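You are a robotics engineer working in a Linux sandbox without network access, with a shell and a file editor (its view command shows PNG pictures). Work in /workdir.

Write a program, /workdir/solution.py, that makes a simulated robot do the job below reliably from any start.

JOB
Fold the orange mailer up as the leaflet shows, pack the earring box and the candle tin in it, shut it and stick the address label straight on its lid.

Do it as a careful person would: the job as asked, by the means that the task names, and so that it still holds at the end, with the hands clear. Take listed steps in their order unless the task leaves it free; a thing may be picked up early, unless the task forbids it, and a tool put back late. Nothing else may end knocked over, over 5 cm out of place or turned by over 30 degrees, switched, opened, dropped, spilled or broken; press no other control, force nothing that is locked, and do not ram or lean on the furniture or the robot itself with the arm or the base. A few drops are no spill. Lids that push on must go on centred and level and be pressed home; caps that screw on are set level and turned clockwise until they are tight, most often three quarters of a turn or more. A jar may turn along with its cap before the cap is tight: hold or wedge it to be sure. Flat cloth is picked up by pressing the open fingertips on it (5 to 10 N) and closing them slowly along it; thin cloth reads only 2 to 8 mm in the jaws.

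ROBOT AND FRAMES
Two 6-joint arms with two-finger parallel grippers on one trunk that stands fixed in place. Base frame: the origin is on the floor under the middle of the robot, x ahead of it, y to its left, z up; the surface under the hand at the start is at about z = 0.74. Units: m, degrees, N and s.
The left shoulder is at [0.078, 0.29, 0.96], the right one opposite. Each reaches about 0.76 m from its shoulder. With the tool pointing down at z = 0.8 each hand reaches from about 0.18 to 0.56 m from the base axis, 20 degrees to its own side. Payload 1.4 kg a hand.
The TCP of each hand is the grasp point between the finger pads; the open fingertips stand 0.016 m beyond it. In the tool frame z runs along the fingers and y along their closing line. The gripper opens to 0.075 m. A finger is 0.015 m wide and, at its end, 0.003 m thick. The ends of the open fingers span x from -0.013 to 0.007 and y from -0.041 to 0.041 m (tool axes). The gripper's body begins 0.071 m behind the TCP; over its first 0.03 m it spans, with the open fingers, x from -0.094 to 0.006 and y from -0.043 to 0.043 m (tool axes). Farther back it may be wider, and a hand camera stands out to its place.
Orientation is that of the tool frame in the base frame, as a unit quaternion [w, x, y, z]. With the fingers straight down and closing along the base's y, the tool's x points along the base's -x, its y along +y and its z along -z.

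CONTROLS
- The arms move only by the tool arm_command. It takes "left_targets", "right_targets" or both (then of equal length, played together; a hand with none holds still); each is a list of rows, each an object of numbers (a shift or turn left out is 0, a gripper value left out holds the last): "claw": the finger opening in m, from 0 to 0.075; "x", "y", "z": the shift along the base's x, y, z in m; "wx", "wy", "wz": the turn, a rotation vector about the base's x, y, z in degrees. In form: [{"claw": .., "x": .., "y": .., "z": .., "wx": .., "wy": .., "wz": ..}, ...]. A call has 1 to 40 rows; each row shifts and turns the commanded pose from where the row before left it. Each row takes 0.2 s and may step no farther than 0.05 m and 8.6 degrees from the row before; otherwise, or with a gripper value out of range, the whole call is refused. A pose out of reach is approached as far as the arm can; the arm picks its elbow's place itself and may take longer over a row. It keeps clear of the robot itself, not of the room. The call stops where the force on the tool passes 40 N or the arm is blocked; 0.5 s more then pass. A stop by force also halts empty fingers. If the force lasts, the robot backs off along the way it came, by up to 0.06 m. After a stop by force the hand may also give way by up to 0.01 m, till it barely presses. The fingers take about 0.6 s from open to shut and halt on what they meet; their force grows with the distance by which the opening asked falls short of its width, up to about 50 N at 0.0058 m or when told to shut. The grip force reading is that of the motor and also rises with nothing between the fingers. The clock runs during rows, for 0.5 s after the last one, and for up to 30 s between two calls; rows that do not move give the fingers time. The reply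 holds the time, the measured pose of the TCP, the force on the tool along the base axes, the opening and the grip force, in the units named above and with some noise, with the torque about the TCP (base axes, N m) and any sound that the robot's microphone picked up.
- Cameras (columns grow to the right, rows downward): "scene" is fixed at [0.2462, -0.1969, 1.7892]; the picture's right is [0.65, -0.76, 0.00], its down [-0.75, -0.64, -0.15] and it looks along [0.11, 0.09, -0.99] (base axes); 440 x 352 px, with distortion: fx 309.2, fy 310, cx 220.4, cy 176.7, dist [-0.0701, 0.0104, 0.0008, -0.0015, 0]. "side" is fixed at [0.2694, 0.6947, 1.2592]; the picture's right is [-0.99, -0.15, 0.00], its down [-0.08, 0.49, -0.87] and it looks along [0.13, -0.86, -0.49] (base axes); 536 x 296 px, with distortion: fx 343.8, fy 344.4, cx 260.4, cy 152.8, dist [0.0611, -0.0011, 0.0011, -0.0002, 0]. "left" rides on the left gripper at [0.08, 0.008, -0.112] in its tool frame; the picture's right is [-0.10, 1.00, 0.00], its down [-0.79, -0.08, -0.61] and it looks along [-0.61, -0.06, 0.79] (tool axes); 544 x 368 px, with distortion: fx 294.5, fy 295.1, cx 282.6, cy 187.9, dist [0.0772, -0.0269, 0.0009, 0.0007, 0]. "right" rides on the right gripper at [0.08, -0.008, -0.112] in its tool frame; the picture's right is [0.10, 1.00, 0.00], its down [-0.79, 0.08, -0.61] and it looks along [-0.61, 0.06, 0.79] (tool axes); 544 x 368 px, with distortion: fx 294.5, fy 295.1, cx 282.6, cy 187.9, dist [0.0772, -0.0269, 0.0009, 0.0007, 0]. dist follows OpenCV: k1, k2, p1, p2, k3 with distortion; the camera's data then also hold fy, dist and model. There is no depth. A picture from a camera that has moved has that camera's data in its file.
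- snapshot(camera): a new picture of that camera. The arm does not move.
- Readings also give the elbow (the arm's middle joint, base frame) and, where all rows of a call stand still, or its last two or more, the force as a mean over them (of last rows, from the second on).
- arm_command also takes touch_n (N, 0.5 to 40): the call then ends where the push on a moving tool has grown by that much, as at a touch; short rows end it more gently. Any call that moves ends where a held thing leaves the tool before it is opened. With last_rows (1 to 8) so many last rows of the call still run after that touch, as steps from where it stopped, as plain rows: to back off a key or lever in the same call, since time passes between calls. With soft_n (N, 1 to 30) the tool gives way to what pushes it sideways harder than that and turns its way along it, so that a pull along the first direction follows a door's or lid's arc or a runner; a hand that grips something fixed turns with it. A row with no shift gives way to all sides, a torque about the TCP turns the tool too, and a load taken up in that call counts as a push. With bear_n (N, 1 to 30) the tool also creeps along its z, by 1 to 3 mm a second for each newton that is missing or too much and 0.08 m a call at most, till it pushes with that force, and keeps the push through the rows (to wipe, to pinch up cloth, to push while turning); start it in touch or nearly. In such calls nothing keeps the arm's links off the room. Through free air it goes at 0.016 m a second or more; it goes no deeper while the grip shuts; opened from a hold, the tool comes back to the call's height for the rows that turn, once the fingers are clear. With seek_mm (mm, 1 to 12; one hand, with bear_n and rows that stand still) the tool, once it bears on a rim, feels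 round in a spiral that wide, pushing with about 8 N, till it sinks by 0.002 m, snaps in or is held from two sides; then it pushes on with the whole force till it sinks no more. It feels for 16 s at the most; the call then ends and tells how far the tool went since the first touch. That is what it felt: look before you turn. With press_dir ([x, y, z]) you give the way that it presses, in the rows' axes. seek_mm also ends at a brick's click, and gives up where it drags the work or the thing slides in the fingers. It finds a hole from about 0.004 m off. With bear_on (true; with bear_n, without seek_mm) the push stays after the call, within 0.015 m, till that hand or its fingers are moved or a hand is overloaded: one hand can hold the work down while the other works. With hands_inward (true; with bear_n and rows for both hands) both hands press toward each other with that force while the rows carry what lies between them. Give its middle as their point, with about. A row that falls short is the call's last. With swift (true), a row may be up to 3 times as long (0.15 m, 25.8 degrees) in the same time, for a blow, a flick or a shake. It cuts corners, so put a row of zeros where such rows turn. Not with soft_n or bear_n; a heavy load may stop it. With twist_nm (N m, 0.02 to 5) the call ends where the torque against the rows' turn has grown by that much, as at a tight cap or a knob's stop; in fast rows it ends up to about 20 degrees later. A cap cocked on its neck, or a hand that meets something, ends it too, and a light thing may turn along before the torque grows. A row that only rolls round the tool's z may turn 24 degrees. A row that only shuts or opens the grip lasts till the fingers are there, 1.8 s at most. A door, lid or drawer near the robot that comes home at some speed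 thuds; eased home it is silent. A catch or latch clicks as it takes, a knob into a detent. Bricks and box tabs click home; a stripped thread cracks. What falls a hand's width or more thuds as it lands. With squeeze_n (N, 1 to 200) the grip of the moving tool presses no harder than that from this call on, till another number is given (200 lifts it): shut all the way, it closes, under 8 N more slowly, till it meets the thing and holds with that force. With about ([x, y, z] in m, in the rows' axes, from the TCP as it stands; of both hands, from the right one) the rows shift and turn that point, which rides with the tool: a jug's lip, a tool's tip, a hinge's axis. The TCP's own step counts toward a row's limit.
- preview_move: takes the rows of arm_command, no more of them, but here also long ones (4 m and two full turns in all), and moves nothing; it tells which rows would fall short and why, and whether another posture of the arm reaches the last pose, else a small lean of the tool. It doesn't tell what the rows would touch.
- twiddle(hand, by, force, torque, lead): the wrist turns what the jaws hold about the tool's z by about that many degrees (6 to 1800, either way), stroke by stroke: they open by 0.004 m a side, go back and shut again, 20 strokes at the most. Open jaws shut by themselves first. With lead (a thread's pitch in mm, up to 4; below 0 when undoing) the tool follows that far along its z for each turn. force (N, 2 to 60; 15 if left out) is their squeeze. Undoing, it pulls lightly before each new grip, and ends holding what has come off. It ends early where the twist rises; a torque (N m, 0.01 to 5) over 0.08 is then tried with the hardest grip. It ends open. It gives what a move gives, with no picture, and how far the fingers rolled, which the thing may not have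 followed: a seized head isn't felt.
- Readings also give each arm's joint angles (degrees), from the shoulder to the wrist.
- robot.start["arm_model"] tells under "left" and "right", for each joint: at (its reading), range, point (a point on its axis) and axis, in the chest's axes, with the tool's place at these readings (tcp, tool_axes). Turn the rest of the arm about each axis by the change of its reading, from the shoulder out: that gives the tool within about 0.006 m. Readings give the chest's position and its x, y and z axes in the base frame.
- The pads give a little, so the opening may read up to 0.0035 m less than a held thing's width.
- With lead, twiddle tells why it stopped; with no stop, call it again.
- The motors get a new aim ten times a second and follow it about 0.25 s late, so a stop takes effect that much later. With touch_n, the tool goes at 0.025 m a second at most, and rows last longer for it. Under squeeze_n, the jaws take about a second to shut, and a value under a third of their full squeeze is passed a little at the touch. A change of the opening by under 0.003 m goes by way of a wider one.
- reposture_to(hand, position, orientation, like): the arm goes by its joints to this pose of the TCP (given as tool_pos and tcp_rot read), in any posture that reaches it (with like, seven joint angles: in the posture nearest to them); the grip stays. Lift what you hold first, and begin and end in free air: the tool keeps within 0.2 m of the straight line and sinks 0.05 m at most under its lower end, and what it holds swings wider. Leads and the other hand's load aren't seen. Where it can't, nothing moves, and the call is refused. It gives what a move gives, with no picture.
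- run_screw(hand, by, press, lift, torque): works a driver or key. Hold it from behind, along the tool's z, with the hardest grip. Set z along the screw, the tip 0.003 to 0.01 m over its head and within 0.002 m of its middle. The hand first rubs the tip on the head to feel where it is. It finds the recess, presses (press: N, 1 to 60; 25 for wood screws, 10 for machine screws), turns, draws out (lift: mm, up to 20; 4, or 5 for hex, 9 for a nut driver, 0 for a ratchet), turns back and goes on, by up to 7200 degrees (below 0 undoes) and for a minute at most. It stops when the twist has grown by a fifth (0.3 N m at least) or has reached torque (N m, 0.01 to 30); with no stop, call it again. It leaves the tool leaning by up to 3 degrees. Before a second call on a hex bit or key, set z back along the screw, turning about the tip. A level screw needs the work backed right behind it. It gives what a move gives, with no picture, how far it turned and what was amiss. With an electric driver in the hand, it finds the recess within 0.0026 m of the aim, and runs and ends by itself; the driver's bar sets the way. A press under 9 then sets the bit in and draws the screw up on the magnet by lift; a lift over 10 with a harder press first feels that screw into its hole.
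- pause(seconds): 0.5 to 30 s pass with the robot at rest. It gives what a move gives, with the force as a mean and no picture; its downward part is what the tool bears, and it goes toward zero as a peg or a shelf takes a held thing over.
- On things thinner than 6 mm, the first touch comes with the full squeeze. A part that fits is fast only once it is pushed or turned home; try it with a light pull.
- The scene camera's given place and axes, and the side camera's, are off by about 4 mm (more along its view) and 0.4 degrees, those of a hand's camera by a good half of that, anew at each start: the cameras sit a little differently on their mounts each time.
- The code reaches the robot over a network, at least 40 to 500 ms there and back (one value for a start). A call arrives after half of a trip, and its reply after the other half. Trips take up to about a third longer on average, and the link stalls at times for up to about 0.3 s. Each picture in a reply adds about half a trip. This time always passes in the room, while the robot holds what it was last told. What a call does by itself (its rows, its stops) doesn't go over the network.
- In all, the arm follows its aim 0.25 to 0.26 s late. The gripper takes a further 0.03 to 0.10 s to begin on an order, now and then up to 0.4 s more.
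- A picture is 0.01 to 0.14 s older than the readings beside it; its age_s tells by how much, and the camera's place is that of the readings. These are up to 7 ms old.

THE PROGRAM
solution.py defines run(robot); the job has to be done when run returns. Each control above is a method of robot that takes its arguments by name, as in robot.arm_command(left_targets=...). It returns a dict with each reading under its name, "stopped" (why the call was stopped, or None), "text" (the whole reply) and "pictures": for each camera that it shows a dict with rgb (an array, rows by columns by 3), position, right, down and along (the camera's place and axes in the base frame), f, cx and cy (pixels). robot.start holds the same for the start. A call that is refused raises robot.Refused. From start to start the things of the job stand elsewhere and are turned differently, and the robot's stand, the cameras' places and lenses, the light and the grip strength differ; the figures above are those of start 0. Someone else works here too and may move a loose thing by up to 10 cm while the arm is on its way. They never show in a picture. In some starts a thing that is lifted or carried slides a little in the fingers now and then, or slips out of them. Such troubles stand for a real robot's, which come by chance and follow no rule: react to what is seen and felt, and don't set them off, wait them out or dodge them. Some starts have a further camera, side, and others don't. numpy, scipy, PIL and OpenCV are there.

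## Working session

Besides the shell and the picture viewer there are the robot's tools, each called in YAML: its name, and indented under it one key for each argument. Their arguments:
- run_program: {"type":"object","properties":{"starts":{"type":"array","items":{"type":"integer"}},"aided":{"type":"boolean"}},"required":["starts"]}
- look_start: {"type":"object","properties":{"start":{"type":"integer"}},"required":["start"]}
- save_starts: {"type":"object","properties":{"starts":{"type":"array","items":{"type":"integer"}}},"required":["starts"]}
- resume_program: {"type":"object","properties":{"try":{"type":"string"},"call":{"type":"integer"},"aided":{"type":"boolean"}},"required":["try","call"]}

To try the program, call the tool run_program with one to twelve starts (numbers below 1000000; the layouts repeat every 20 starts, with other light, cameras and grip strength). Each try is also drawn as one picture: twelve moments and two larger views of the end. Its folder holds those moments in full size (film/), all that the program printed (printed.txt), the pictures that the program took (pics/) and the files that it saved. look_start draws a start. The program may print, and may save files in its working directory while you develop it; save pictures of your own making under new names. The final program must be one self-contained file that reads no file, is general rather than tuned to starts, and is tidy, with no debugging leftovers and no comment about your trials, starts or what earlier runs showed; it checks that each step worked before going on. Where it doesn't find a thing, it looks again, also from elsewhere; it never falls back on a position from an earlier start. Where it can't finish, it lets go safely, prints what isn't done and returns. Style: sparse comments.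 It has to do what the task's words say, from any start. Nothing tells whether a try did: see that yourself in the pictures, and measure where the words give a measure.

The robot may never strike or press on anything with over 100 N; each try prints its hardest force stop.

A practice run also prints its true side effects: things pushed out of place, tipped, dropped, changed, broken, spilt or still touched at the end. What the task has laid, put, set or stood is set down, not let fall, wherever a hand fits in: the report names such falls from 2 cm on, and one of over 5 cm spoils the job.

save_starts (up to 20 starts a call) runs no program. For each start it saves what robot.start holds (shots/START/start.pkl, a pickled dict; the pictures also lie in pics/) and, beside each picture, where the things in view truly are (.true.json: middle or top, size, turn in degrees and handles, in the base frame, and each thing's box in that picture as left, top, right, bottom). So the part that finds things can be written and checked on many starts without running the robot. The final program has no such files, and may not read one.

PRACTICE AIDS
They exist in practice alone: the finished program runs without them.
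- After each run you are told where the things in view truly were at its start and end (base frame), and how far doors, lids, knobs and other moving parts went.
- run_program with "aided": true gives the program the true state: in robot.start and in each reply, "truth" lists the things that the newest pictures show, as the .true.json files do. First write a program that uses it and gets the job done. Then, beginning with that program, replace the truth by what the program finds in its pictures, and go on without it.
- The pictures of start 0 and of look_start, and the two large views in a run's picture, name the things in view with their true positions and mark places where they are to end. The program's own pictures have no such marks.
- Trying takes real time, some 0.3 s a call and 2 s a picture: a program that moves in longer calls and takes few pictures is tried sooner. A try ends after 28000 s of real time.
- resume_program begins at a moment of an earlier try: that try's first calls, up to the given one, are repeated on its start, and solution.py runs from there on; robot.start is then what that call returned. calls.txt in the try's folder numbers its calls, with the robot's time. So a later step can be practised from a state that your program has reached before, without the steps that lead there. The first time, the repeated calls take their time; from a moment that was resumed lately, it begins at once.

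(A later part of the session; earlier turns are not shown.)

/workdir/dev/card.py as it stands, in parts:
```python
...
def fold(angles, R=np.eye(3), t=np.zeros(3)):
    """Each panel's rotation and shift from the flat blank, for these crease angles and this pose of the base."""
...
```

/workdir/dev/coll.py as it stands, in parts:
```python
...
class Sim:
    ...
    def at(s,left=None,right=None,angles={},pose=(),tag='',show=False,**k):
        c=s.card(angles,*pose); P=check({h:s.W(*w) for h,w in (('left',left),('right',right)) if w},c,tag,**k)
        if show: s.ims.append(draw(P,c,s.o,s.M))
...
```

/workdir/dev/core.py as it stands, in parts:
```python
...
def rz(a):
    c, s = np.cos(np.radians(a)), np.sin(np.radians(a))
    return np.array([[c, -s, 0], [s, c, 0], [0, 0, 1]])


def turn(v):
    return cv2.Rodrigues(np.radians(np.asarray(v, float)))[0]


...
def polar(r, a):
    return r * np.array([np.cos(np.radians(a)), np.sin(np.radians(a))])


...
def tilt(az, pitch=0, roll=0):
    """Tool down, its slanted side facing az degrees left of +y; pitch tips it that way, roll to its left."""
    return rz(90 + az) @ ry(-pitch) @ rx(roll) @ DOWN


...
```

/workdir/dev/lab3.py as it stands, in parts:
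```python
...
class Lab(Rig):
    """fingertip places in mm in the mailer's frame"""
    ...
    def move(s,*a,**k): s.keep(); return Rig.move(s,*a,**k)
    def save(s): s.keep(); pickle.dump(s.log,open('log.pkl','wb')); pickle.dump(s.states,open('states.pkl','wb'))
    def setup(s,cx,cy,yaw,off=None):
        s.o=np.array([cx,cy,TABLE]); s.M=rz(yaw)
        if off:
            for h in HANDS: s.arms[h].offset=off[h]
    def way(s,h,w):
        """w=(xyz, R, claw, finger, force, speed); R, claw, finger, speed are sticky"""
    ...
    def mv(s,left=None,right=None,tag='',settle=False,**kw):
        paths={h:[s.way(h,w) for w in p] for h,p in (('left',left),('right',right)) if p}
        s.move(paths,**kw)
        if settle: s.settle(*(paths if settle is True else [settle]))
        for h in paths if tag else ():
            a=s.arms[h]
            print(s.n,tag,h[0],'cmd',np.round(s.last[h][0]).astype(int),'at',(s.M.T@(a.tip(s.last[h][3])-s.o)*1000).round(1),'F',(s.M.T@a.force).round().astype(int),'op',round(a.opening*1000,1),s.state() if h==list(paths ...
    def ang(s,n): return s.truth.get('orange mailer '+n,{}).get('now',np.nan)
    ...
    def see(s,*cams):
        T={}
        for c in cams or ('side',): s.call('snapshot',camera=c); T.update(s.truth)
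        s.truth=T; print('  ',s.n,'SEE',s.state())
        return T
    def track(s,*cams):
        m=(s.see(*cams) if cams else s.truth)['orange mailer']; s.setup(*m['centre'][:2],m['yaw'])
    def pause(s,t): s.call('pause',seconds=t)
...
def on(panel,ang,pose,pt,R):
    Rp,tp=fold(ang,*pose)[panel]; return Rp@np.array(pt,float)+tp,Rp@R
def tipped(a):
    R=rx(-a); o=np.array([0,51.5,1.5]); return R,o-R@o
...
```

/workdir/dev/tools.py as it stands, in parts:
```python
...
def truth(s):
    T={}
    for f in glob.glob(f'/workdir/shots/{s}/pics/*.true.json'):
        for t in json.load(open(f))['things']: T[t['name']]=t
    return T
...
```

resume_program:
  try: "028_start17"
  call: 26
  aided: true

```text
start 17: the program ran to its end; ended at 150 s after 23 calls; force stops 0; side effects: order box flap is still touched; picture: runs/029_start17/film.png
truly, at the start (base frame, m): orange mailer middle [0.376, -0.01, 0.741], turned -97.0 degrees; earring box middle [0.351, 0.301, 0.748], turned -130.0 degrees; orange mailer inside top [0.38, -0.011, 0.743], turned -97.0 degrees; candle tin middle [0.451, 0.268, 0.748], turned -139.0 degrees; address label middle [0.388, -0.325, 0.815], turned -88.0 degrees; orange mailer right front ear middle [0.285, -0.102, 0.741], turned to -0.0 degrees (shut 90.0, open 0.0); orange mailer front wall middle [0.296, 0.0, 0.741], turned to 0.0 degrees (shut 90.0, open 0.0); orange mailer right outer wall middle [0.362, -0.122, 0.741], turned to -0.0 degrees (shut 90.0, open 0.0); orange mailer right wall top middle [0.358, -0.154, 0.741], turned to -0.0 degrees (shut 90.0, open 0.0); orange mailer right inner wall middle [0.354, -0.185, 0.741], turned to -0.0 degrees (shut 90.0, open 0.0); orange mailer left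 inner wall middle [0.398, 0.165, 0.741], turned to -0.0 degrees (shut 90.0, open 0.0); orange mailer left wall top middle [0.394, 0.134, 0.741], turned to -0.0 degrees (shut 90.0, open 0.0); orange mailer left front ear middle [0.31, 0.101, 0.741], turned to -0.0 degrees (shut 90.0, open 0.0); orange mailer left outer wall middle [0.39, 0.102, 0.741], turned to -0.0 degrees (shut 90.0, open 0.0); orange mailer right back ear middle [0.442, -0.121, 0.741], turned to 0.0 degrees (shut 90.0, open 0.0); orange mailer back wall middle [0.456, -0.02, 0.741], turned to -0.0 degrees (shut 90.0, open 0.0)
truly, at the end (base frame, m): orange mailer middle [0.415, 0.056, 0.818], turned -24.0 degrees; earring box middle [0.351, 0.301, 0.748], turned -130.0 degrees; orange mailer inside top [0.415, 0.056, 0.813], turned -24.0 degrees; candle tin middle [0.451, 0.268, 0.748], turned -139.0 degrees; address label middle [0.388, -0.325, 0.815], turned -88.0 degrees; orange mailer tuck flap middle [0.476, 0.192, 0.741], turned to -0.2 degrees (shut 90.0, open 0.0); orange mailer lid middle [0.445, 0.123, 0.742], turned to 32.8 degrees (shut 90.0, open 0.0); orange mailer left lid wing middle [0.36, 0.161, 0.742], turned to 0.7 degrees (shut 90.0, open 0.0); orange mailer right lid wing middle [0.53, 0.085, 0.742], turned to 0.2 degrees (shut 90.0, open 0.0); orange mailer back wall middle [0.415, 0.055, 0.757], turned to 86.9 degrees (shut 90.0, open 0.0); orange mailer right outer wall middle [0.518, 0.01, 0.818], turned to -0.4 degrees (shut 90.0, open 0.0); orange mailer front wall middle [0.431, 0.092, 0.887], turned to -0.0 degrees (shut 90.0, open 0.0); orange mailer right back ear middle [0.508, 0.012, 0.758], turned to -1.3 degrees (shut 90.0, open 0.0); orange mailer right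 wall top middle [0.547, -0.003, 0.818], turned to 0.0 degrees (shut 90.0, open 0.0); orange mailer left outer wall middle [0.312, 0.102, 0.818], turned to -0.4 degrees (shut 90.0, open 0.0); orange mailer right front ear middle [0.525, 0.05, 0.886], turned to 0.0 degrees (shut 90.0, open 0.0)
truly, parts that move: orange mailer right front ear turns from 90 (shut) to 0 (open) degrees: -0 at the start, -0 to -0 on the way, 0 at the end; orange mailer front wall turns from 90 (shut) to 0 (open) degrees: 0 at the start, -2.2 to 4.5 on the way, -0 at the end; orange mailer right outer wall turns from 90 (shut) to 0 (open) degrees: -0 at the start, -0.7 to 0.2 on the way, -0.4 at the end; orange mailer right wall top turns from 90 (shut) to 0 (open) degrees: -0 at the start, -0 to -0 on the way, 0 at the end; orange mailer right inner wall turns from 90 (shut) to 0 (open) degrees: -0 at the start, -0 to -0 on the way, -0 at the end; orange mailer left inner wall turns from 90 (shut) to 0 (open) degrees: -0 at the start, -0 to -0 on the way, -0 at the end; orange mailer left wall top turns from 90 (shut) to 0 (open) degrees: -0 at the start, -0 to -0 on the way, -0 at the end; orange mailer left front ear turns from 90 (shut) to 0 (open) degrees: -0 at the start, -0 to 0.1 on the way, 0.1 at the end
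   30 SEE | [ 1 47 45] y+3 t57 bw=56 fw=1
32 119 r cmd [ 20 117 120] at [ 21.7 117.4 121.2] F [-2 -5 -1] op 2.6 | [ 0 77 52] y+0 t120 bw=115 fw=1 li=6
33 rest r cmd [ 20 -44  97] at [ 21.8 -43.5  98. ] F [ 2  2 -1] op 2.6 | [ 0 24 46] y+0 t58 bw=58 fw=1
34 119 r cmd [ 20 117 120] at [ 21.4 116.5 121.1] F [-1 -4  1] op 2.6 | [-1 77 51] y+0 t120 bw=115 fw=1 li=5
| [ 0 77 52] y+0 t120 bw=115 fw=1 li=5
36 rest r cmd [ 20 -44  97] at [ 22.8 -44.9  96.7] F [ 1  2 -1] op 2.6 | [-1 28 48] y+0 t63 bw=63 fw=1
37 135 r cmd [ 20 147  97] at [ 20.8 148.8  97.6] F [-3 -5  1] op 2.6 | [ 0 88 42] y+0 t136 bw=132 fw=1 li=5
38 rest r cmd [ 20 -44  97] at [ 21.  -44.7 100.3] F [2 2 0] op 2.6 | [ 0 31 50] y+0 t68 bw=67 fw=1
39 150 r cmd [ 20 168  69] at [ 20.4 172.6  76.8] F [-4 -6  3] op 2.7 | [ 0 98 40] y+0 t152 bw=138 fw=4 li=14 rbe=-3
40 rest r cmd [ 20 -44  97] at [ 22.1 -45.1  99.6] F [ 2  1 -1] op 2.7 | [ 0 36 51] y+0 t73 bw=73 fw=2
41 165 r cmd [ 20 182  37] at [ 21.7 190.9  52.2] F [ 0 -1  2] op 2.6 | [  0 111  40] y+0 t171 bw=139 fw=4 li=32 rbe=-5
42 rest r cmd [ 20 -44  97] at [ 20.6 -45.1  98.9] F [0 2 0] op 3.0 | [ 0 51 64] y+0 t89 bw=78 fw=2 li=11
43 178 r cmd [ 20 186   7] at [ 20.8 195.8  17.9] F [-1 -2  4] op 2.7 | [  0 127  36] y+0 t164 bw=139 li=58 rbe=-5
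44 rest r cmd [ 20 -44  97] at [ 21.8 -45.  101. ] F [1 1 0] op 2.7 | [ 0 73 74] y+0 t108 bw=84 fw=1 li=24 rbe=-1
45 178 r cmd [ 20 186   7] at [ 21.6 192.6  19. ] F [-2 -5  5] op 2.9 | [  0 130  36] y+0 t162 bw=137 fw=-2 li=61 rbe=-3
| [  0 130  36] y+0 t162 bw=137 fw=-2 li=61 rbe=-4
47 rest r cmd [ 20 -44  97] at [ 20.4 -45.1  96. ] F [2 2 0] op 2.8 | [ 0 86 78] y+0 t120 bw=87 li=33 rbe=-1
   49 SEE | [ 0 86 78] y+0 t120 bw=87 li=33 rbe=-1
```

```bash
cd /workdir
cat >> dev/lab3.py <<'E'
def backframe(L):
    m=L.truth['orange mailer back wall']['centre']; yaw=L.truth['orange mailer']['yaw']
    c=np.array(m[:2])-(rz(yaw)@[0,0.0804,0])[:2]; L.setup(*c,yaw)
E
cat > solution.py <<'E'
import sys; sys.path.insert(0,'/workdir/dev')
from lab3 import *
def run(robot):
    L=Lab(robot,'029',40)
    try:
        X=32; T=lambda r: tilt(-90,0,r); G=T(90)
        backframe(L); a0=L.ang('back wall'); f0=L.ang('front wall')
        def g(a,f,d=14,o=2,F=(0,0),v=100,G=G,X=X):
            p,R=on('front',{'front':f},tipped(a),(X,-51.5-d,1.5),G)
            return (p,R,o,0,(0,*F),v)
        L.mv(left=[((0,245,3),N,N,N,N,100),((0,260,60),N,N,N,N,150),((-20,300,160),T(0))],right=[((X,-50,170),T(20),40,0,N,150),g(a0,f0,80,40,v=150),g(a0,f0,14,40,v=80)],settle='right',tag='over')
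        L.mv(right=[g(a0,f0)],hold=3,tag='pinch')
        for a,b in ((55,62),(35,68),(15,88),(0,108),(0,122)):
            F=polar(3.6,-90-a)+polar(4*(a>20),-a)+[0,-3*(a==0)]
            L.mv(right=[g(a,b-a,F=F,v=70)],tag=(a,b-a))
        L.see('side','right','left'); L.pause(6)
        L.mv(right=[g(0,70,F=(0,-1))],tag='back')
        L.mv(right=[g(0,70,o=50)],hold=3,tag='open')
        L.mv(right=[g(0,70,100,o=50)],tag='up')
        L.see('side','right','left')
    finally: L.save()
E
```

```text
(no output)
```

resume_program:
  try: "029_start17"
  call: 40
  aided: true

```text
start 17: the program ran to its end; ended at 121 s after 18 calls; force stops 0; side effects: none; picture: runs/030_start17/film.png
truly, at the start (base frame, m): orange mailer middle [0.376, -0.01, 0.741], turned -97.0 degrees; earring box middle [0.351, 0.301, 0.748], turned -130.0 degrees; orange mailer inside top [0.38, -0.011, 0.743], turned -97.0 degrees; candle tin middle [0.451, 0.268, 0.748], turned -139.0 degrees; address label middle [0.388, -0.325, 0.815], turned -88.0 degrees; orange mailer right front ear middle [0.285, -0.102, 0.741], turned to -0.0 degrees (shut 90.0, open 0.0); orange mailer front wall middle [0.296, 0.0, 0.741], turned to 0.0 degrees (shut 90.0, open 0.0); orange mailer right outer wall middle [0.362, -0.122, 0.741], turned to -0.0 degrees (shut 90.0, open 0.0); orange mailer right wall top middle [0.358, -0.154, 0.741], turned to -0.0 degrees (shut 90.0, open 0.0); orange mailer right inner wall middle [0.354, -0.185, 0.741], turned to -0.0 degrees (shut 90.0, open 0.0); orange mailer left inner wall middle [0.398, 0.165, 0.741], turned to -0.0 degrees (shut 90.0, open 0.0); orange mailer left wall top middle [0.394, 0.134, 0.741], turned to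 -0.0 degrees (shut 90.0, open 0.0); orange mailer left front ear middle [0.31, 0.101, 0.741], turned to -0.0 degrees (shut 90.0, open 0.0); orange mailer left outer wall middle [0.39, 0.102, 0.741], turned to -0.0 degrees (shut 90.0, open 0.0); orange mailer right back ear middle [0.442, -0.121, 0.741], turned to 0.0 degrees (shut 90.0, open 0.0); orange mailer back wall middle [0.456, -0.02, 0.741], turned to -0.0 degrees (shut 90.0, open 0.0)
truly, at the end (base frame, m): orange mailer middle [0.385, -0.017, 0.741], turned -24.0 degrees; earring box middle [0.351, 0.301, 0.748], turned -130.0 degrees; orange mailer inside top [0.386, -0.013, 0.743], turned -24.0 degrees; candle tin middle [0.451, 0.268, 0.748], turned -139.0 degrees; address label middle [0.388, -0.325, 0.815], turned -88.0 degrees; orange mailer front wall middle [0.359, -0.075, 0.768], turned to 66.0 degrees (shut 90.0, open 0.0); orange mailer right front ear middle [0.453, -0.115, 0.767], turned to 0.0 degrees (shut 90.0, open 0.0); orange mailer left front ear middle [0.266, -0.033, 0.767], turned to 0.1 degrees (shut 90.0, open 0.0); orange mailer tuck flap middle [0.44, 0.109, 0.903], turned to -0.0 degrees (shut 90.0, open 0.0); orange mailer right outer wall middle [0.488, -0.062, 0.742], turned to 0.3 degrees (shut 90.0, open 0.0); orange mailer back wall middle [0.411, 0.043, 0.767], turned to 62.1 degrees (shut 90.0, open 0.0); orange mailer right wall top middle [0.517, -0.075, 0.742], turned to -0.0 degrees (shut 90.0, open 0.0); orange mailer left outer wall middle [0.281, 0.029, 0.742], turned to 0.1 degrees (shut 90.0, open 0.0); orange mailer right back ear middle [0.504, 0.001, 0.766], turned to -0.0 degrees (shut 90.0, open 0.0); orange mailer lid middle [0.426, 0.077, 0.837],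 turned to -0.1 degrees (shut 90.0, open 0.0); orange mailer right inner wall middle [0.546, -0.088, 0.742], turned to -0.0 degrees (shut 90.0, open 0.0)
truly, parts that move: orange mailer right front ear turns from 90 (shut) to 0 (open) degrees: -0 at the start, -0 to -0 on the way, 0 at the end; orange mailer front wall turns from 90 (shut) to 0 (open) degrees: 0 at the start, 0 to 114.8 on the way, 66 at the end; orange mailer right outer wall turns from 90 (shut) to 0 (open) degrees: -0 at the start, -0.4 to 0.4 on the way, 0.3 at the end; orange mailer right wall top turns from 90 (shut) to 0 (open) degrees: -0 at the start, -0 to -0 on the way, -0 at the end; orange mailer right inner wall turns from 90 (shut) to 0 (open) degrees: -0 at the start, -0 to -0 on the way, -0 at the end; orange mailer left inner wall turns from 90 (shut) to 0 (open) degrees: -0 at the start, -0 to -0 on the way, -0 at the end; orange mailer left wall top turns from 90 (shut) to 0 (open) degrees: -0 at the start, -0 to -0 on the way, 0 at the end; orange mailer left front ear turns from 90 (shut) to 0 (open) degrees: -0 at the start, -0 to 0.1 on the way, 0.1 at the end
42 over l cmd [-20 300 160] at [-18.6 303.7 156. ] F [1 1 0] op 2.0 
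42 over r cmd [ 32  17 113] at [ 32.   16.7 112.8] F [ 0 -1  1] op 40.0 | [ 0 36 51] y+0 t73 bw=72 fw=2
43 pinch r cmd [ 32  17 113] at [ 31.7  17.  112.3] F [ 0 -1  1] op 2.9 | [-1 37 51] y+0 t73 bw=73 fw=1
44 (55, 7) r cmd [ 32 -14  98] at [ 32.5 -22.6  92.3] F [2 2 5] op 3.6 | [ 0 20 42] y+0 t52 bw=64 fw=9
45 (35, 33) r cmd [ 32 -38  74] at [ 31.8 -35.4  73.2] F [ 0 -1  4] op 3.4 | [-1 16 33] y+0 t37 bw=64 fw=26
46 (15, 73) r cmd [ 32 -48  42] at [ 29.3 -50.7  37.6] F [-1 -2  3] op 3.5 | [-1  4 14] y+0 t14 bw=64 fw=71
47 (0, 108) r cmd [ 32 -47  15] at [ 28.4 -48.4  12.9] F [-3 -5  6] op 2.9 | [0 3 1] y+0 t0 bw=64 fw=105
  REACH right [ 32. -44.  13.] [ 36.  89.  14. 106. 105.  64.] -18.1
  ! 48 None ['right hand out of reach, approached as far as the arm can: row 4 (row 4: joint 4 at its end (1 is at the shoulder); short by 0.002 m and 3.0 degrees)']
48 (0, 122) r cmd [ 32 -44  13] at [ 35.6 -36.    7.5] F [-4 -7  8] op 2.8 | [ 7 16  1] y-1 t0 bw=62 fw=114
   51 SEE | [ 7 16  1] y-1 t0 bw=62 fw=114
53 back r cmd [ 32 -56  15] at [ 34.7 -50.2   4.7] F [1 2 1] op 2.8 | [2 8 2] y+0 t0 bw=62 fw=69
54 open r cmd [ 32 -56  15] at [ 32.  -50.5   5.4] F [1 2 1] op 49.5 | [2 7 1] y+0 t0 bw=62 fw=66
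55 up r cmd [ 32 -86  95] at [ 25.1 -92.5  77.6] F [1 2 0] op 49.7 | [2 7 1] y+0 t0 bw=62 fw=66
   58 SEE | [2 7 1] y+0 t0 bw=62 fw=66
```

```bash
cd /workdir/dev
cat > d3.py <<'E'
from coll import *
def on(panel,ang,pose,pt,R):
    Rp,tp=fold(ang,*pose)[panel]; return Rp@np.array(pt,float)+tp,Rp@R
def lean(az,lx,ly):
    """slanted side toward az, body leaning lx degrees to +x and ly to +y"""
    return turn((-ly,lx,0))@tilt(az)
for cx in (0.33,0.41):
  S=Sim(cx,0,-90); print('cx',cx)
  H=((-30,0,3),tilt(0,30,-22))
  for wall in (64,90):
    for e in (-20,0,20,45,70,90,115,135):
        ang={'back':wall,'front':66,'back ear+':max(e,0)}
        x,y=polar(33,-e)+polar(8,90-e); z=12+18*np.sin(np.radians(max(e,0)))
        R=lean(np.interp(e,(0,90),(0,-85)),np.interp(e,(0,45,90),(42,32,15)),np.interp(e,(0,45,90,135),(0,-15,-22,-25)))
        S.at(left=H,right=((80+x,51.5+y+z*0.2,z),R),angles=ang,tag=('back',wall,e),show=(cx,wall,e) in((0.41,64,0),(0.41,90,135)))
    for e in (-20,0,45,90,135):
        ang={'back':64,'front':wall,'front ear+':max(e,0),'back ear+':70}
        x,y=polar(33,e)+polar(8,e-90); z=12+18*np.sin(np.radians(max(e,0)))
        R=lean(-85,15,np.interp(e,(0,90,135),(-25,-10,0)))
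        S.at(left=H,right=((80+x,-51.5+y-z*0.2,z),R),angles=ang,tag=('front',wall,e))
S.save()
E
python d3.py
```

```text
cx 0.33
('back', 64, -20) r [(-7, 'f+11', 'back ear+'), (-2, 'f-11', 'back ear+')]
('back', 64, 0) r [(-11, 'f+11', 'back ear+'), (-4, 'f-11', 'back ear+')]
('back', 64, 20) r [(-7, 'f+11', 'back ear+'), (-1, 'f-11', 'back ear+')]
('back', 64, 45) r [(-3, 'f+11', 'back ear+'), (2, 'f-11', 'back ear+')]
('back', 64, 70) r [(-1, 'f+11', 'back ear+'), (3, 'f-11', 'back ear+')]
('back', 64, 90) r room 4 q=[ 28.  19. 145. -11.  87. 114.]; r [(4, 'f+11', 'back ear+'), (5, 'f-11', 'back ear+')]
('back', 64, 115) r room 1 q=[ 31.  20. 145. -13.  90. 117.]
('back', 64, 135) r room -0 q=[ 34.  23. 144. -16.  91. 118.]
('front', 64, -20) r room -5 q=[ 39.  15. 170. -33.  94. 123.]; r [(3, 'f+11', 'front ear+')]; r [(-5, 'j5', 'slab'), (1, 'cam', 'slab')]
('front', 64, 0) r room -2 q=[ 36.  15. 168. -33.  92. 120.]; r [(-7, 'f+11', 'front ear+'), (4, 'f-11', 'front ear+')]; r [(7, 'j5', 'slab')]
('front', 64, 45) r room 3 q=[ 29.  12. 157. -11.  86. 115.]; r [(-6, 'f+11', 'front ear+'), (0, 'f-11', 'front ear+')]
('front', 64, 90) r room 2 q=[ 29.  16. 145.   4.  82. 116.]; r [(4, 'f+11', 'front ear+'), (4, 'f-11', 'front ear+')]
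('front', 64, 135) r room 1 q=[ 31.  23. 133.  16.  77. 117.]
('back', 90, -20) l [(-5, 'f+13', 'wing-'), (-5, 'f+14', 'lid'), (-4, 'f+14', 'wing-')]
('back', 90, 0) l [(-5, 'f+13', 'wing-'), (-5, 'f+14', 'lid'), (-4, 'f+14', 'wing-')]; r [(1, 'f+11', 'back ear+'), (2, 'f-11', 'back ear+')]
('back', 90, 20) l [(-5, 'f+13', 'wing-'), (-5, 'f+14', 'lid'), (-4, 'f+14', 'wing-')]; r [(5, 'f+11', 'back ear+'), (5, 'f-11', 'back ear+')]
('back', 90, 45) l [(-5, 'f+13', 'wing-'), (-5, 'f+14', 'lid'), (-4, 'f+14', 'wing-')]
('back', 90, 70) l [(-5, 'f+13', 'wing-'), (-5, 'f+14', 'lid'), (-4, 'f+14', 'wing-')]
('back', 90, 90) l [(-5, 'f+13', 'wing-'), (-5, 'f+14', 'lid'), (-4, 'f+14', 'wing-')]; r room 4 q=[ 28.  19. 145. -11.  87. 114.]; r [(3, 'f+11', 'back ear+'), (4, 'f-11', 'back ear+')]
('back', 90, 115) l [(-5, 'f+13', 'wing-'), (-5, 'f+14', 'lid'), (-4, 'f+14', 'wing-')]; r room 1 q=[ 31.  20. 145. -13.  90. 117.]; r [(2, 'f+11', 'back ear+')]
('back', 90, 135) l [(-5, 'f+13', 'wing-'), (-5, 'f+14', 'lid'), (-4, 'f+14', 'wing-')]; r room -0 q=[ 34.  23. 144. -16.  91. 118.]; r [(2, 'f+11', 'back ear+')]
('front', 90, -20) r room -5 q=[ 39.  15. 170. -33.  94. 123.]; r [(-5, 'j5', 'slab'), (1, 'cam', 'slab')]
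('front', 90, 0) r room -2 q=[ 36.  15. 168. -33.  92. 120.]; r [(7, 'j5', 'slab')]
('front', 90, 45) r room 3 q=[ 29.  12. 157. -11.  86. 115.]
('front', 90, 90) r room 2 q=[ 29.  16. 145.   4.  82. 116.]; r [(3, 'f+11', 'front ear+'), (4, 'f-11', 'front ear+')]
('front', 90, 135) r room 1 q=[ 31.  23. 133.  16.  77. 117.]; r [(-4, 'f-11', 'front ear+'), (1, 'f+11', 'front ear+')]
cx 0.41
('back', 64, -20) r [(-7, 'f+11', 'back ear+'), (-2, 'f-11', 'back ear+')]
('back', 64, 0) r [(-11, 'f+11', 'back ear+'), (-4, 'f-11', 'back ear+')]
('back', 64, 20) r [(-7, 'f+11', 'back ear+'), (-1, 'f-11', 'back ear+')]
('back', 64, 45) r [(-3, 'f+11', 'back ear+'), (2, 'f-11', 'back ear+')]
('back', 64, 70) r [(-1, 'f+11', 'back ear+'), (3, 'f-11', 'back ear+')]
('back', 64, 90) r room 10 q=[ 22.  29. 127.  -2.  84. 108.]; r [(4, 'f+11', 'back ear+'), (5, 'f-11', 'back ear+')]
('back', 64, 115) r room 8 q=[ 24.  30. 127.  -5.  86. 110.]
('back', 64, 135) r room 6 q=[ 26.  32. 126.  -7.  88. 112.]
('front', 64, -20) r room 6 q=[ 27.  21. 154. -24.  88. 112.]; r [(3, 'f+11', 'front ear+')]
('front', 64, 0) r room 8 q=[ 25.  22. 152. -23.  87. 110.]; r [(-7, 'f+11', 'front ear+'), (4, 'f-11', 'front ear+')]
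('front', 64, 45) r room 10 q=[ 21.  22. 139.  -3.  83. 108.]; r [(-6, 'f+11', 'front ear+'), (0, 'f-11', 'front ear+')]
('front', 64, 90) r room 9 q=[ 22.  27. 126.  12.  80. 109.]; r [(4, 'f+11', 'front ear+'), (4, 'f-11', 'front ear+')]
('front', 64, 135) r room 8 q=[ 25.  34. 113.  26.  76. 110.]
('back', 90, -20) l [(-5, 'f+13', 'wing-'), (-5, 'f+14', 'lid'), (-4, 'f+14', 'wing-')]
('back', 90, 0) l [(-5, 'f+13', 'wing-'), (-5, 'f+14', 'lid'), (-4, 'f+14', 'wing-')]; r [(1, 'f+11', 'back ear+'), (2, 'f-11', 'back ear+')]
('back', 90, 20) l [(-5, 'f+13', 'wing-'), (-5, 'f+14', 'lid'), (-4, 'f+14', 'wing-')]; r [(5, 'f+11', 'back ear+'), (5, 'f-11', 'back ear+')]
('back', 90, 45) l [(-5, 'f+13', 'wing-'), (-5, 'f+14', 'lid'), (-4, 'f+14', 'wing-')]
('back', 90, 70) l [(-5, 'f+13', 'wing-'), (-5, 'f+14', 'lid'), (-4, 'f+14', 'wing-')]
('back', 90, 90) l [(-5, 'f+13', 'wing-'), (-5, 'f+14', 'lid'), (-4, 'f+14', 'wing-')]; r room 10 q=[ 22.  29. 127.  -2.  84. 108.]; r [(3, 'f+11', 'back ear+'), (4, 'f-11', 'back ear+')]
('back', 90, 115) l [(-5, 'f+13', 'wing-'), (-5, 'f+14', 'lid'), (-4, 'f+14', 'wing-')]; r room 8 q=[ 24.  30. 127.  -5.  86. 110.]; r [(2, 'f+11', 'back ear+')]
('back', 90, 135) l [(-5, 'f+13', 'wing-'), (-5, 'f+14', 'lid'), (-4, 'f+14', 'wing-')]; r room 6 q=[ 26.  32. 126.  -7.  88. 112.]; r [(2, 'f+11', 'back ear+')]
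('front', 90, -20) r room 6 q=[ 27.  21. 154. -24.  88. 112.]
('front', 90, 0) r room 8 q=[ 25.  22. 152. -23.  87. 110.]
('front', 90, 45) r room 10 q=[ 21.  22. 139.  -3.  83. 108.]
('front', 90, 90) r room 9 q=[ 22.  27. 126.  12.  80. 109.]; r [(3, 'f+11', 'front ear+'), (4, 'f-11', 'front ear+')]
('front', 90, 135) r room 8 q=[ 25.  34. 113.  26.  76. 110.]; r [(-4, 'f-11', 'front ear+'), (1, 'f+11', 'front ear+')]
```

```bash
cd /workdir; cat >> dev/lab3.py <<'E'
def lean(az,lx,ly): return turn((-ly,lx,0))@tilt(az)
MIR=np.diag([-1.,1,1])
def mir(path,s):
    """mirror a right-side path to the left (s=-1)"""
    if s>0: return path
    out=[]
    for w in path:
        w=list(w)+[None]*(6-len(w))
        if w[0] is not None: w[0]=MIR@np.array(w[0],float)
        if w[1] is not None: w[1]=MIR@w[1]@np.diag([1.,-1,1])
        if w[3] is not None: w[3]=-w[3]
        if w[4] is not None: w[4]=MIR@np.array(w[4],float)
        out.append(w)
    return out
def both(L,s,work=None,other=None,**k):
    w,o=('right','left') if s>0 else ('left','right')
    L.mv(**{h:mir(p,s) for h,p in ((w,work),(o,other)) if p},**k)
E
cat > solution.py <<'E'
import sys; sys.path.insert(0,'/workdir/dev')
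from lab3 import *
def run(robot):
    L=Lab(robot,'030',55)
    try:
        L.track('side','right'); T=lambda r: tilt(-90,0,r)
        L.mv(right=[((20,-160,150),T(0),2,0,N,200),((20,-220,170),tilt(-30))],left=[((-40,150,240),T(0),50,0,N,200),((-40,150,240),)])
        L.mv(left=[((-36,-20,240),),((-36,-70,120),T(8)),((-36,-68,70),),((-36,-60,16),N,N,N,N,80)])
        L.mv(left=[((-36,-54,16),N,2)],hold=3,tag='pinch')
        c0=L.o[:2].copy(); y0=np.degrees(np.arctan2(L.M[1,0],L.M[0,0])); P=[]
        for t in (0.25,0.5,0.75,1):
            L.setup(*(c0+t*(np.array([0.37,0])-c0)),y0+t*(-90-y0)); P.append(L.way('left',((-36,-54,17),T(8),2,0,N,100)))
        L.move({'left':P}); L.mv(left=[((-36,-58,16),N,40)],hold=2); L.mv(left=[((-36,-70,90),N,N,N,N,150)],tag='placed')
        L.track('side','left','right')
        for s in (1,-1):
            H=tilt(0,35,-22)
            both(L,s,other=[((-60,-60,130),H,2,0,N,200),((-28,-10,60),),((-28,0,15),),((-28,0,3),N,N,N,N,30),(N,N,N,N,(0,0,-22),60)],work=[((170,-20,110),lean(0,42,0),2,0,N,200),((175,95,45),)])
            def back(e,F):
                x,y=polar(33,-e)+polar(7,90-e); z=12+18*np.sin(np.radians(max(e,0)))
                R=lean(np.interp(e,(0,80),(0,-65)),np.interp(e,(0,45,90),(42,32,18)),np.interp(e,(0,45,90,135),(0,-15,-22,-25)))
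                return ((80+x,51.5+y+z*0.2,z),R,2,0,(*polar(F,-90-e),0),80)
            def front(e,F):
                x,y=polar(33,e)+polar(6,e-90); z=12+18*np.sin(np.radians(max(e,0)))
                return ((80+x,-51.5+y-z*0.2,z),lean(-62,20,np.interp(e,(0,90,135),(-22,-10,0))),2,0,(*polar(F,90+e),0),80)
            both(L,s,work=[((150,90,20),),((112,85,12),)])
            for es in ((0,20),(45,),(70,90),(115,138)):
                both(L,s,work=[back(e,3) for e in es],tag=es[-1])
            L.pause(2)
            both(L,s,work=[back(100,0),back(50,0),((150,-10,70),N,N,N,N,150),((160,-90,50),lean(-62,20,-22)),((115,-88,14),)],tag='rest')
            for es in ((0,20),(45,),(70,90),(115,138)):
                both(L,s,work=[front(e,3) for e in es],tag=es[-1])
            L.pause(2)
            both(L,s,work=[front(100,0),((112,0,40),N,N,N,N,150),((130,-10,100),),((170,-30,130),)],tag='rest')
            both(L,s,other=[((-28,0,3),N,N,N,N,100),((-40,-20,90),N,N,N,N,200),((-120,-50,140),)]); L.track('side','left','right')
    finally: L.save()
E
```

```text
(no output)
```

resume_program:
  try: "030_start17"
  call: 55
  aided: true

```text
start 17: the program ran to its end; ended at 173 s after 47 calls; force stops 0; side effects: none; picture: runs/031_start17/film.png
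truly, at the start (base frame, m): orange mailer middle [0.376, -0.01, 0.741], turned -97.0 degrees; earring box middle [0.351, 0.301, 0.748], turned -130.0 degrees; orange mailer inside top [0.38, -0.011, 0.743], turned -97.0 degrees; candle tin middle [0.451, 0.268, 0.748], turned -139.0 degrees; address label middle [0.388, -0.325, 0.815], turned -88.0 degrees; orange mailer right front ear middle [0.285, -0.102, 0.741], turned to -0.0 degrees (shut 90.0, open 0.0); orange mailer front wall middle [0.296, 0.0, 0.741], turned to 0.0 degrees (shut 90.0, open 0.0); orange mailer right outer wall middle [0.362, -0.122, 0.741], turned to -0.0 degrees (shut 90.0, open 0.0); orange mailer right wall top middle [0.358, -0.154, 0.741], turned to -0.0 degrees (shut 90.0, open 0.0); orange mailer right inner wall middle [0.354, -0.185, 0.741], turned to -0.0 degrees (shut 90.0, open 0.0); orange mailer left inner wall middle [0.398, 0.165, 0.741], turned to -0.0 degrees (shut 90.0, open 0.0); orange mailer left wall top middle [0.394, 0.134, 0.741], turned to -0.0 degrees (shut 90.0, open 0.0); orange mailer left front ear middle [0.31, 0.101, 0.741], turned to -0.0 degrees (shut 90.0, open 0.0); orange mailer left outer wall middle [0.39, 0.102, 0.741], turned to -0.0 degrees (shut 90.0, open 0.0); orange mailer right back ear middle [0.442, -0.121, 0.741], turned to 0.0 degrees (shut 90.0, open 0.0); orange mailer back wall middle [0.456, -0.02, 0.741], turned to -0.0 degrees (shut 90.0, open 0.0)
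truly, at the end (base frame, m): orange mailer middle [0.385, -0.017, 0.741], turned -24.0 degrees; earring box middle [0.351, 0.301, 0.748], turned -130.0 degrees; orange mailer inside top [0.387, -0.013, 0.743], turned -24.0 degrees; candle tin middle [0.451, 0.268, 0.748], turned -139.0 degrees; address label middle [0.388, -0.325, 0.815], turned -88.0 degrees; orange mailer left back ear middle [0.317, 0.083, 0.766], turned to -0.0 degrees (shut 90.0, open 0.0); orange mailer left outer wall middle [0.282, 0.028, 0.742], turned to 0.1 degrees (shut 90.0, open 0.0); orange mailer left wall top middle [0.252, 0.041, 0.742], turned to 0.0 degrees (shut 90.0, open 0.0); orange mailer left lid wing middle [0.341, 0.114, 0.837], turned to 0.7 degrees (shut 90.0, open 0.0); orange mailer left inner wall middle [0.223, 0.054, 0.742], turned to 0.0 degrees (shut 90.0, open 0.0); orange mailer left front ear middle [0.266, -0.033, 0.767], turned to 0.1 degrees (shut 90.0, open 0.0); orange mailer back wall middle [0.411, 0.043, 0.767], turned to 62.1 degrees (shut 90.0, open 0.0); orange mailer right front ear middle [0.454, -0.115, 0.767], turned to 0.0 degrees (shut 90.0, open 0.0); orange mailer lid middle [0.426, 0.077, 0.837], turned to -0.1 degrees (shut 90.0, open 0.0); orange mailer right wall top middle [0.518, -0.075, 0.742], turned to -0.0 degrees (shut 90.0, open 0.0); orange mailer right outer wall middle [0.488, -0.062, 0.742], turned to 0.3 degrees (shut 90.0, open 0.0)
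truly, parts that move: orange mailer right front ear turns from 90 (shut) to 0 (open) degrees: -0 at the start, -0 to -0 on the way, 0 at the end; orange mailer front wall turns from 90 (shut) to 0 (open) degrees: 0 at the start, 0 to 114.8 on the way, 65.9 at the end; orange mailer right outer wall turns from 90 (shut) to 0 (open) degrees: -0 at the start, -0.3 to 0.4 on the way, 0.3 at the end; orange mailer right wall top turns from 90 (shut) to 0 (open) degrees: -0 at the start, -0 to -0 on the way, -0 at the end; orange mailer right inner wall turns from 90 (shut) to 0 (open) degrees: -0 at the start, -0 to -0 on the way, -0 at the end; orange mailer left inner wall turns from 90 (shut) to 0 (open) degrees: -0 at the start, -0 to -0 on the way, 0 at the end; orange mailer left wall top turns from 90 (shut) to 0 (open) degrees: -0 at the start, -0 to -0 on the way, 0 at the end; orange mailer left front ear turns from 90 (shut) to 0 (open) degrees: -0 at the start, -0 to 0.1 on the way, 0.1 at the end
 37.  119. -153.] -34.5
  ! 92 None ['left hand out of reach, approached as far as the arm can: row 1 (row 1: joint 6 at its end (1 is at the shoulder); short by 0.005 m and 5.0 degrees)']
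92 rest l cmd [-115  -88   14] at [-117.7   50.4   41.4] F [-1  0  0] op 2.6 | [0 0 1] y+0 t0 bw=62 fw=66
  REACH left [-113.  -60.   12.] [  75.   38.  115.   32.  119. -156.] -38.0
  REACH left [-113.  -49.   18.] [  73.   33.  120.   28.  118. -159.] -40.9
  ! 93 None ['left hand out of reach, approached as far as the arm can: row 1 (row 1: joint 6 at its end (1 is at the shoulder); short by 0.008 m and 5.0 degrees)']
93 20 l cmd [-113  -49   18] at [-116.4   50.    42. ] F [-1  1  1] op 2.6 | [0 0 1] y+0 t0 bw=62 fw=66
  REACH left [-108.  -37.   25.] [  69.   29.  125.   23.  115. -163.] -45.3
  ! 94 None ['left hand out of reach, approached as far as the arm can: row 1 (row 1: joint 6 at its end (1 is at the shoulder); short by 0.007 m and 5.0 degrees)']
94 45 l cmd [-108  -37   25] at [-116.9   50.4   41. ] F [-1  0  2] op 2.6 | [0 0 1] y+0 t0 bw=62 fw=66
  REACH left [-97. -28.  29.] [  65.   27.  128.   19.  113. -168.] -49.9
  REACH left [-86. -24.  30.] [  62.   26.  128.   16.  110. -171.] -53.3
  ! 95 None ['left hand out of reach, approached as far as the arm can: row 1 (row 1: joint 6 at its end (1 is at the shoulder); short by 0.007 m and 5.0 degrees)']
95 90 l cmd [-86 -24  30] at [-116.7   51.8   40.5] F [-2  0  1] op 2.6 | [0 0 1] y+0 t0 bw=62 fw=66
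  REACH left [-71. -25.  28.] [  58.   26.  129.   10.  105. -175.] -57.5
  REACH left [-59. -30.  24.] [  56.   28.  129.    6.  100. -178.] -59.7
  ! 96 None ['left hand out of reach, approached as far as the arm can: row 1 (row 1: joint 6 at its end (1 is at the shoulder); short by 0.009 m and 5.0 degrees)']
96 138 l cmd [-59 -30  24] at [-117.    51.8   39.8] F [-1  0  0] op 2.6 | [0 0 1] y+0 t0 bw=62 fw=66
  REACH left [-80. -24.  30.] [  61.   26.  129.   13.  108. -173.] -55.1
  REACH left [-112.    0.   40.] [  61.   18.  139.   12.  108. -173.] -55.2
  REACH left [-130.  -10.  100.] [  65.    6.  135.   29.  109. -169.] -50.9
  REACH left [-170.  -30.  130.] [  74.   -1.  133.   41.  110. -159.] -40.8
  ! 98 None ['left hand out of reach, approached as far as the arm can: row 1 (row 1: joint 6 at its end (1 is at the shoulder); short by 0.007 m and 5.0 degrees)']
98 rest l cmd [-170  -30  130] at [-116.4   52.4   39.7] F [0 0 1] op 2.6 | [0 0 1] y+0 t0 bw=62 fw=66
   102 SEE | [0 0 1] y+0 t0 bw=62
```

```bash
cd /workdir; head -24 runs/031*/printed.txt | cut -c1-220; head -8 runs/031*/calls.txt | cut -c1-200
```

```text
   57 SEE | [2 7 1] y+0 t0 bw=62 fw=66
  REACH left [-40 150 240] [25. 39. 48. 93. 90.  1.] -4.7
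  REACH left [-40 150 240] [25. 39. 48. 93. 90.  1.] -4.7
  ! 58 None ['left hand out of reach, approached as far as the arm can: row 4 (row 4: joint 4 at its end (1 is at the shoulder); short by 0.022 m and 0.0 degrees)']
  REACH left [-36 -20 240] [ 46.  58.  14. 108.  90.  22.] -20.0
  REACH left [-36 -70 120] [54. 64. 32. 89. 97. 31.] -0.8
  ! 59 None ['left hand out of reach, approached as far as the arm can: row 2 (row 2: joint 4 at its end (1 is at the shoulder); short by 0.028 m and 2.0 degrees)']
  ! 60 None ['left hand out of reach, approached as far as the arm can: row 17 (row 17: the arm would meet the other arm; short by 0.008 m and 0.0 degrees)']
60 pinch l cmd [-36 -54  16] at [-36.7 -22.7  46.6] F [-3  2  1] op 1.2 | [0 0 1] y+0 t0 bw=62 fw=66
  ! 61 None ['left hand out of reach, approached as far as the arm can: row 1 (row 1: the arm would meet the other arm; short by 0.017 m and 5.0 degrees)']
  ! 62 None ['left hand out of reach, approached as far as the arm can: row 1 (row 1: the arm would meet the other arm; short by 0.003 m and 4.0 degrees)']
  ! 63 None ['left hand out of reach, approached as far as the arm can: row 1 (row 1: the arm would meet the other arm; short by 0.008 m and 7.0 degrees)']
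63 placed l cmd [-36 -70  90] at [ 24.4 -25.   46.1] F [0 0 0] op 40.3 | [17 15  1] y+66 t0 bw=62 fw=66
   66 SEE | [17 15  1] y+66 t0 bw=62 fw=66
  REACH left [-60 -60 130] [ 67.  36.  84.  67. 130. 129.] -10.6
  REACH left [-28 -10  60] [ 59.  39.  96.  45. 131. 118.] 0.3
  REACH left [-28   0  15] [ 58.  43. 100.  35. 131. 116.] 1.9
  REACH left [-28   0   3] [ 58.  45. 101.  33. 131. 116.] 1.9
  REACH left [-28   0   3] [ 58.  45. 101.  33. 131. 116.] 1.9
  REACH right [170 -20 110] [ 17.  82.  14. 118.  64. -57.] -139.9
  REACH right [175  95  45] [ 24.  88.  14. 109.  60. -51.] -215.6
  ! 67 stopped in row 1 (left hand): the arm was blocked (arm near the other arm); the commanded pose is now the measured one ['left hand out of reach, approached as far as the arm can: row 1 (row 1: the arm would meet t
  REACH right [150  90  20] [ 25.  90.  14. 107.  60. -49.] -194.3
  REACH right [112  85  12] [ 27.  91.  14. 105.  59. -47.] -164.9
1 3.2 s arm_command
2 4.0 s arm_command
3 4.9 s arm_command
4 5.8 s arm_command
5 12.5 s arm_command
6 14.2 s arm_command
7 14.2 s snapshot
8 14.4 s snapshot
```

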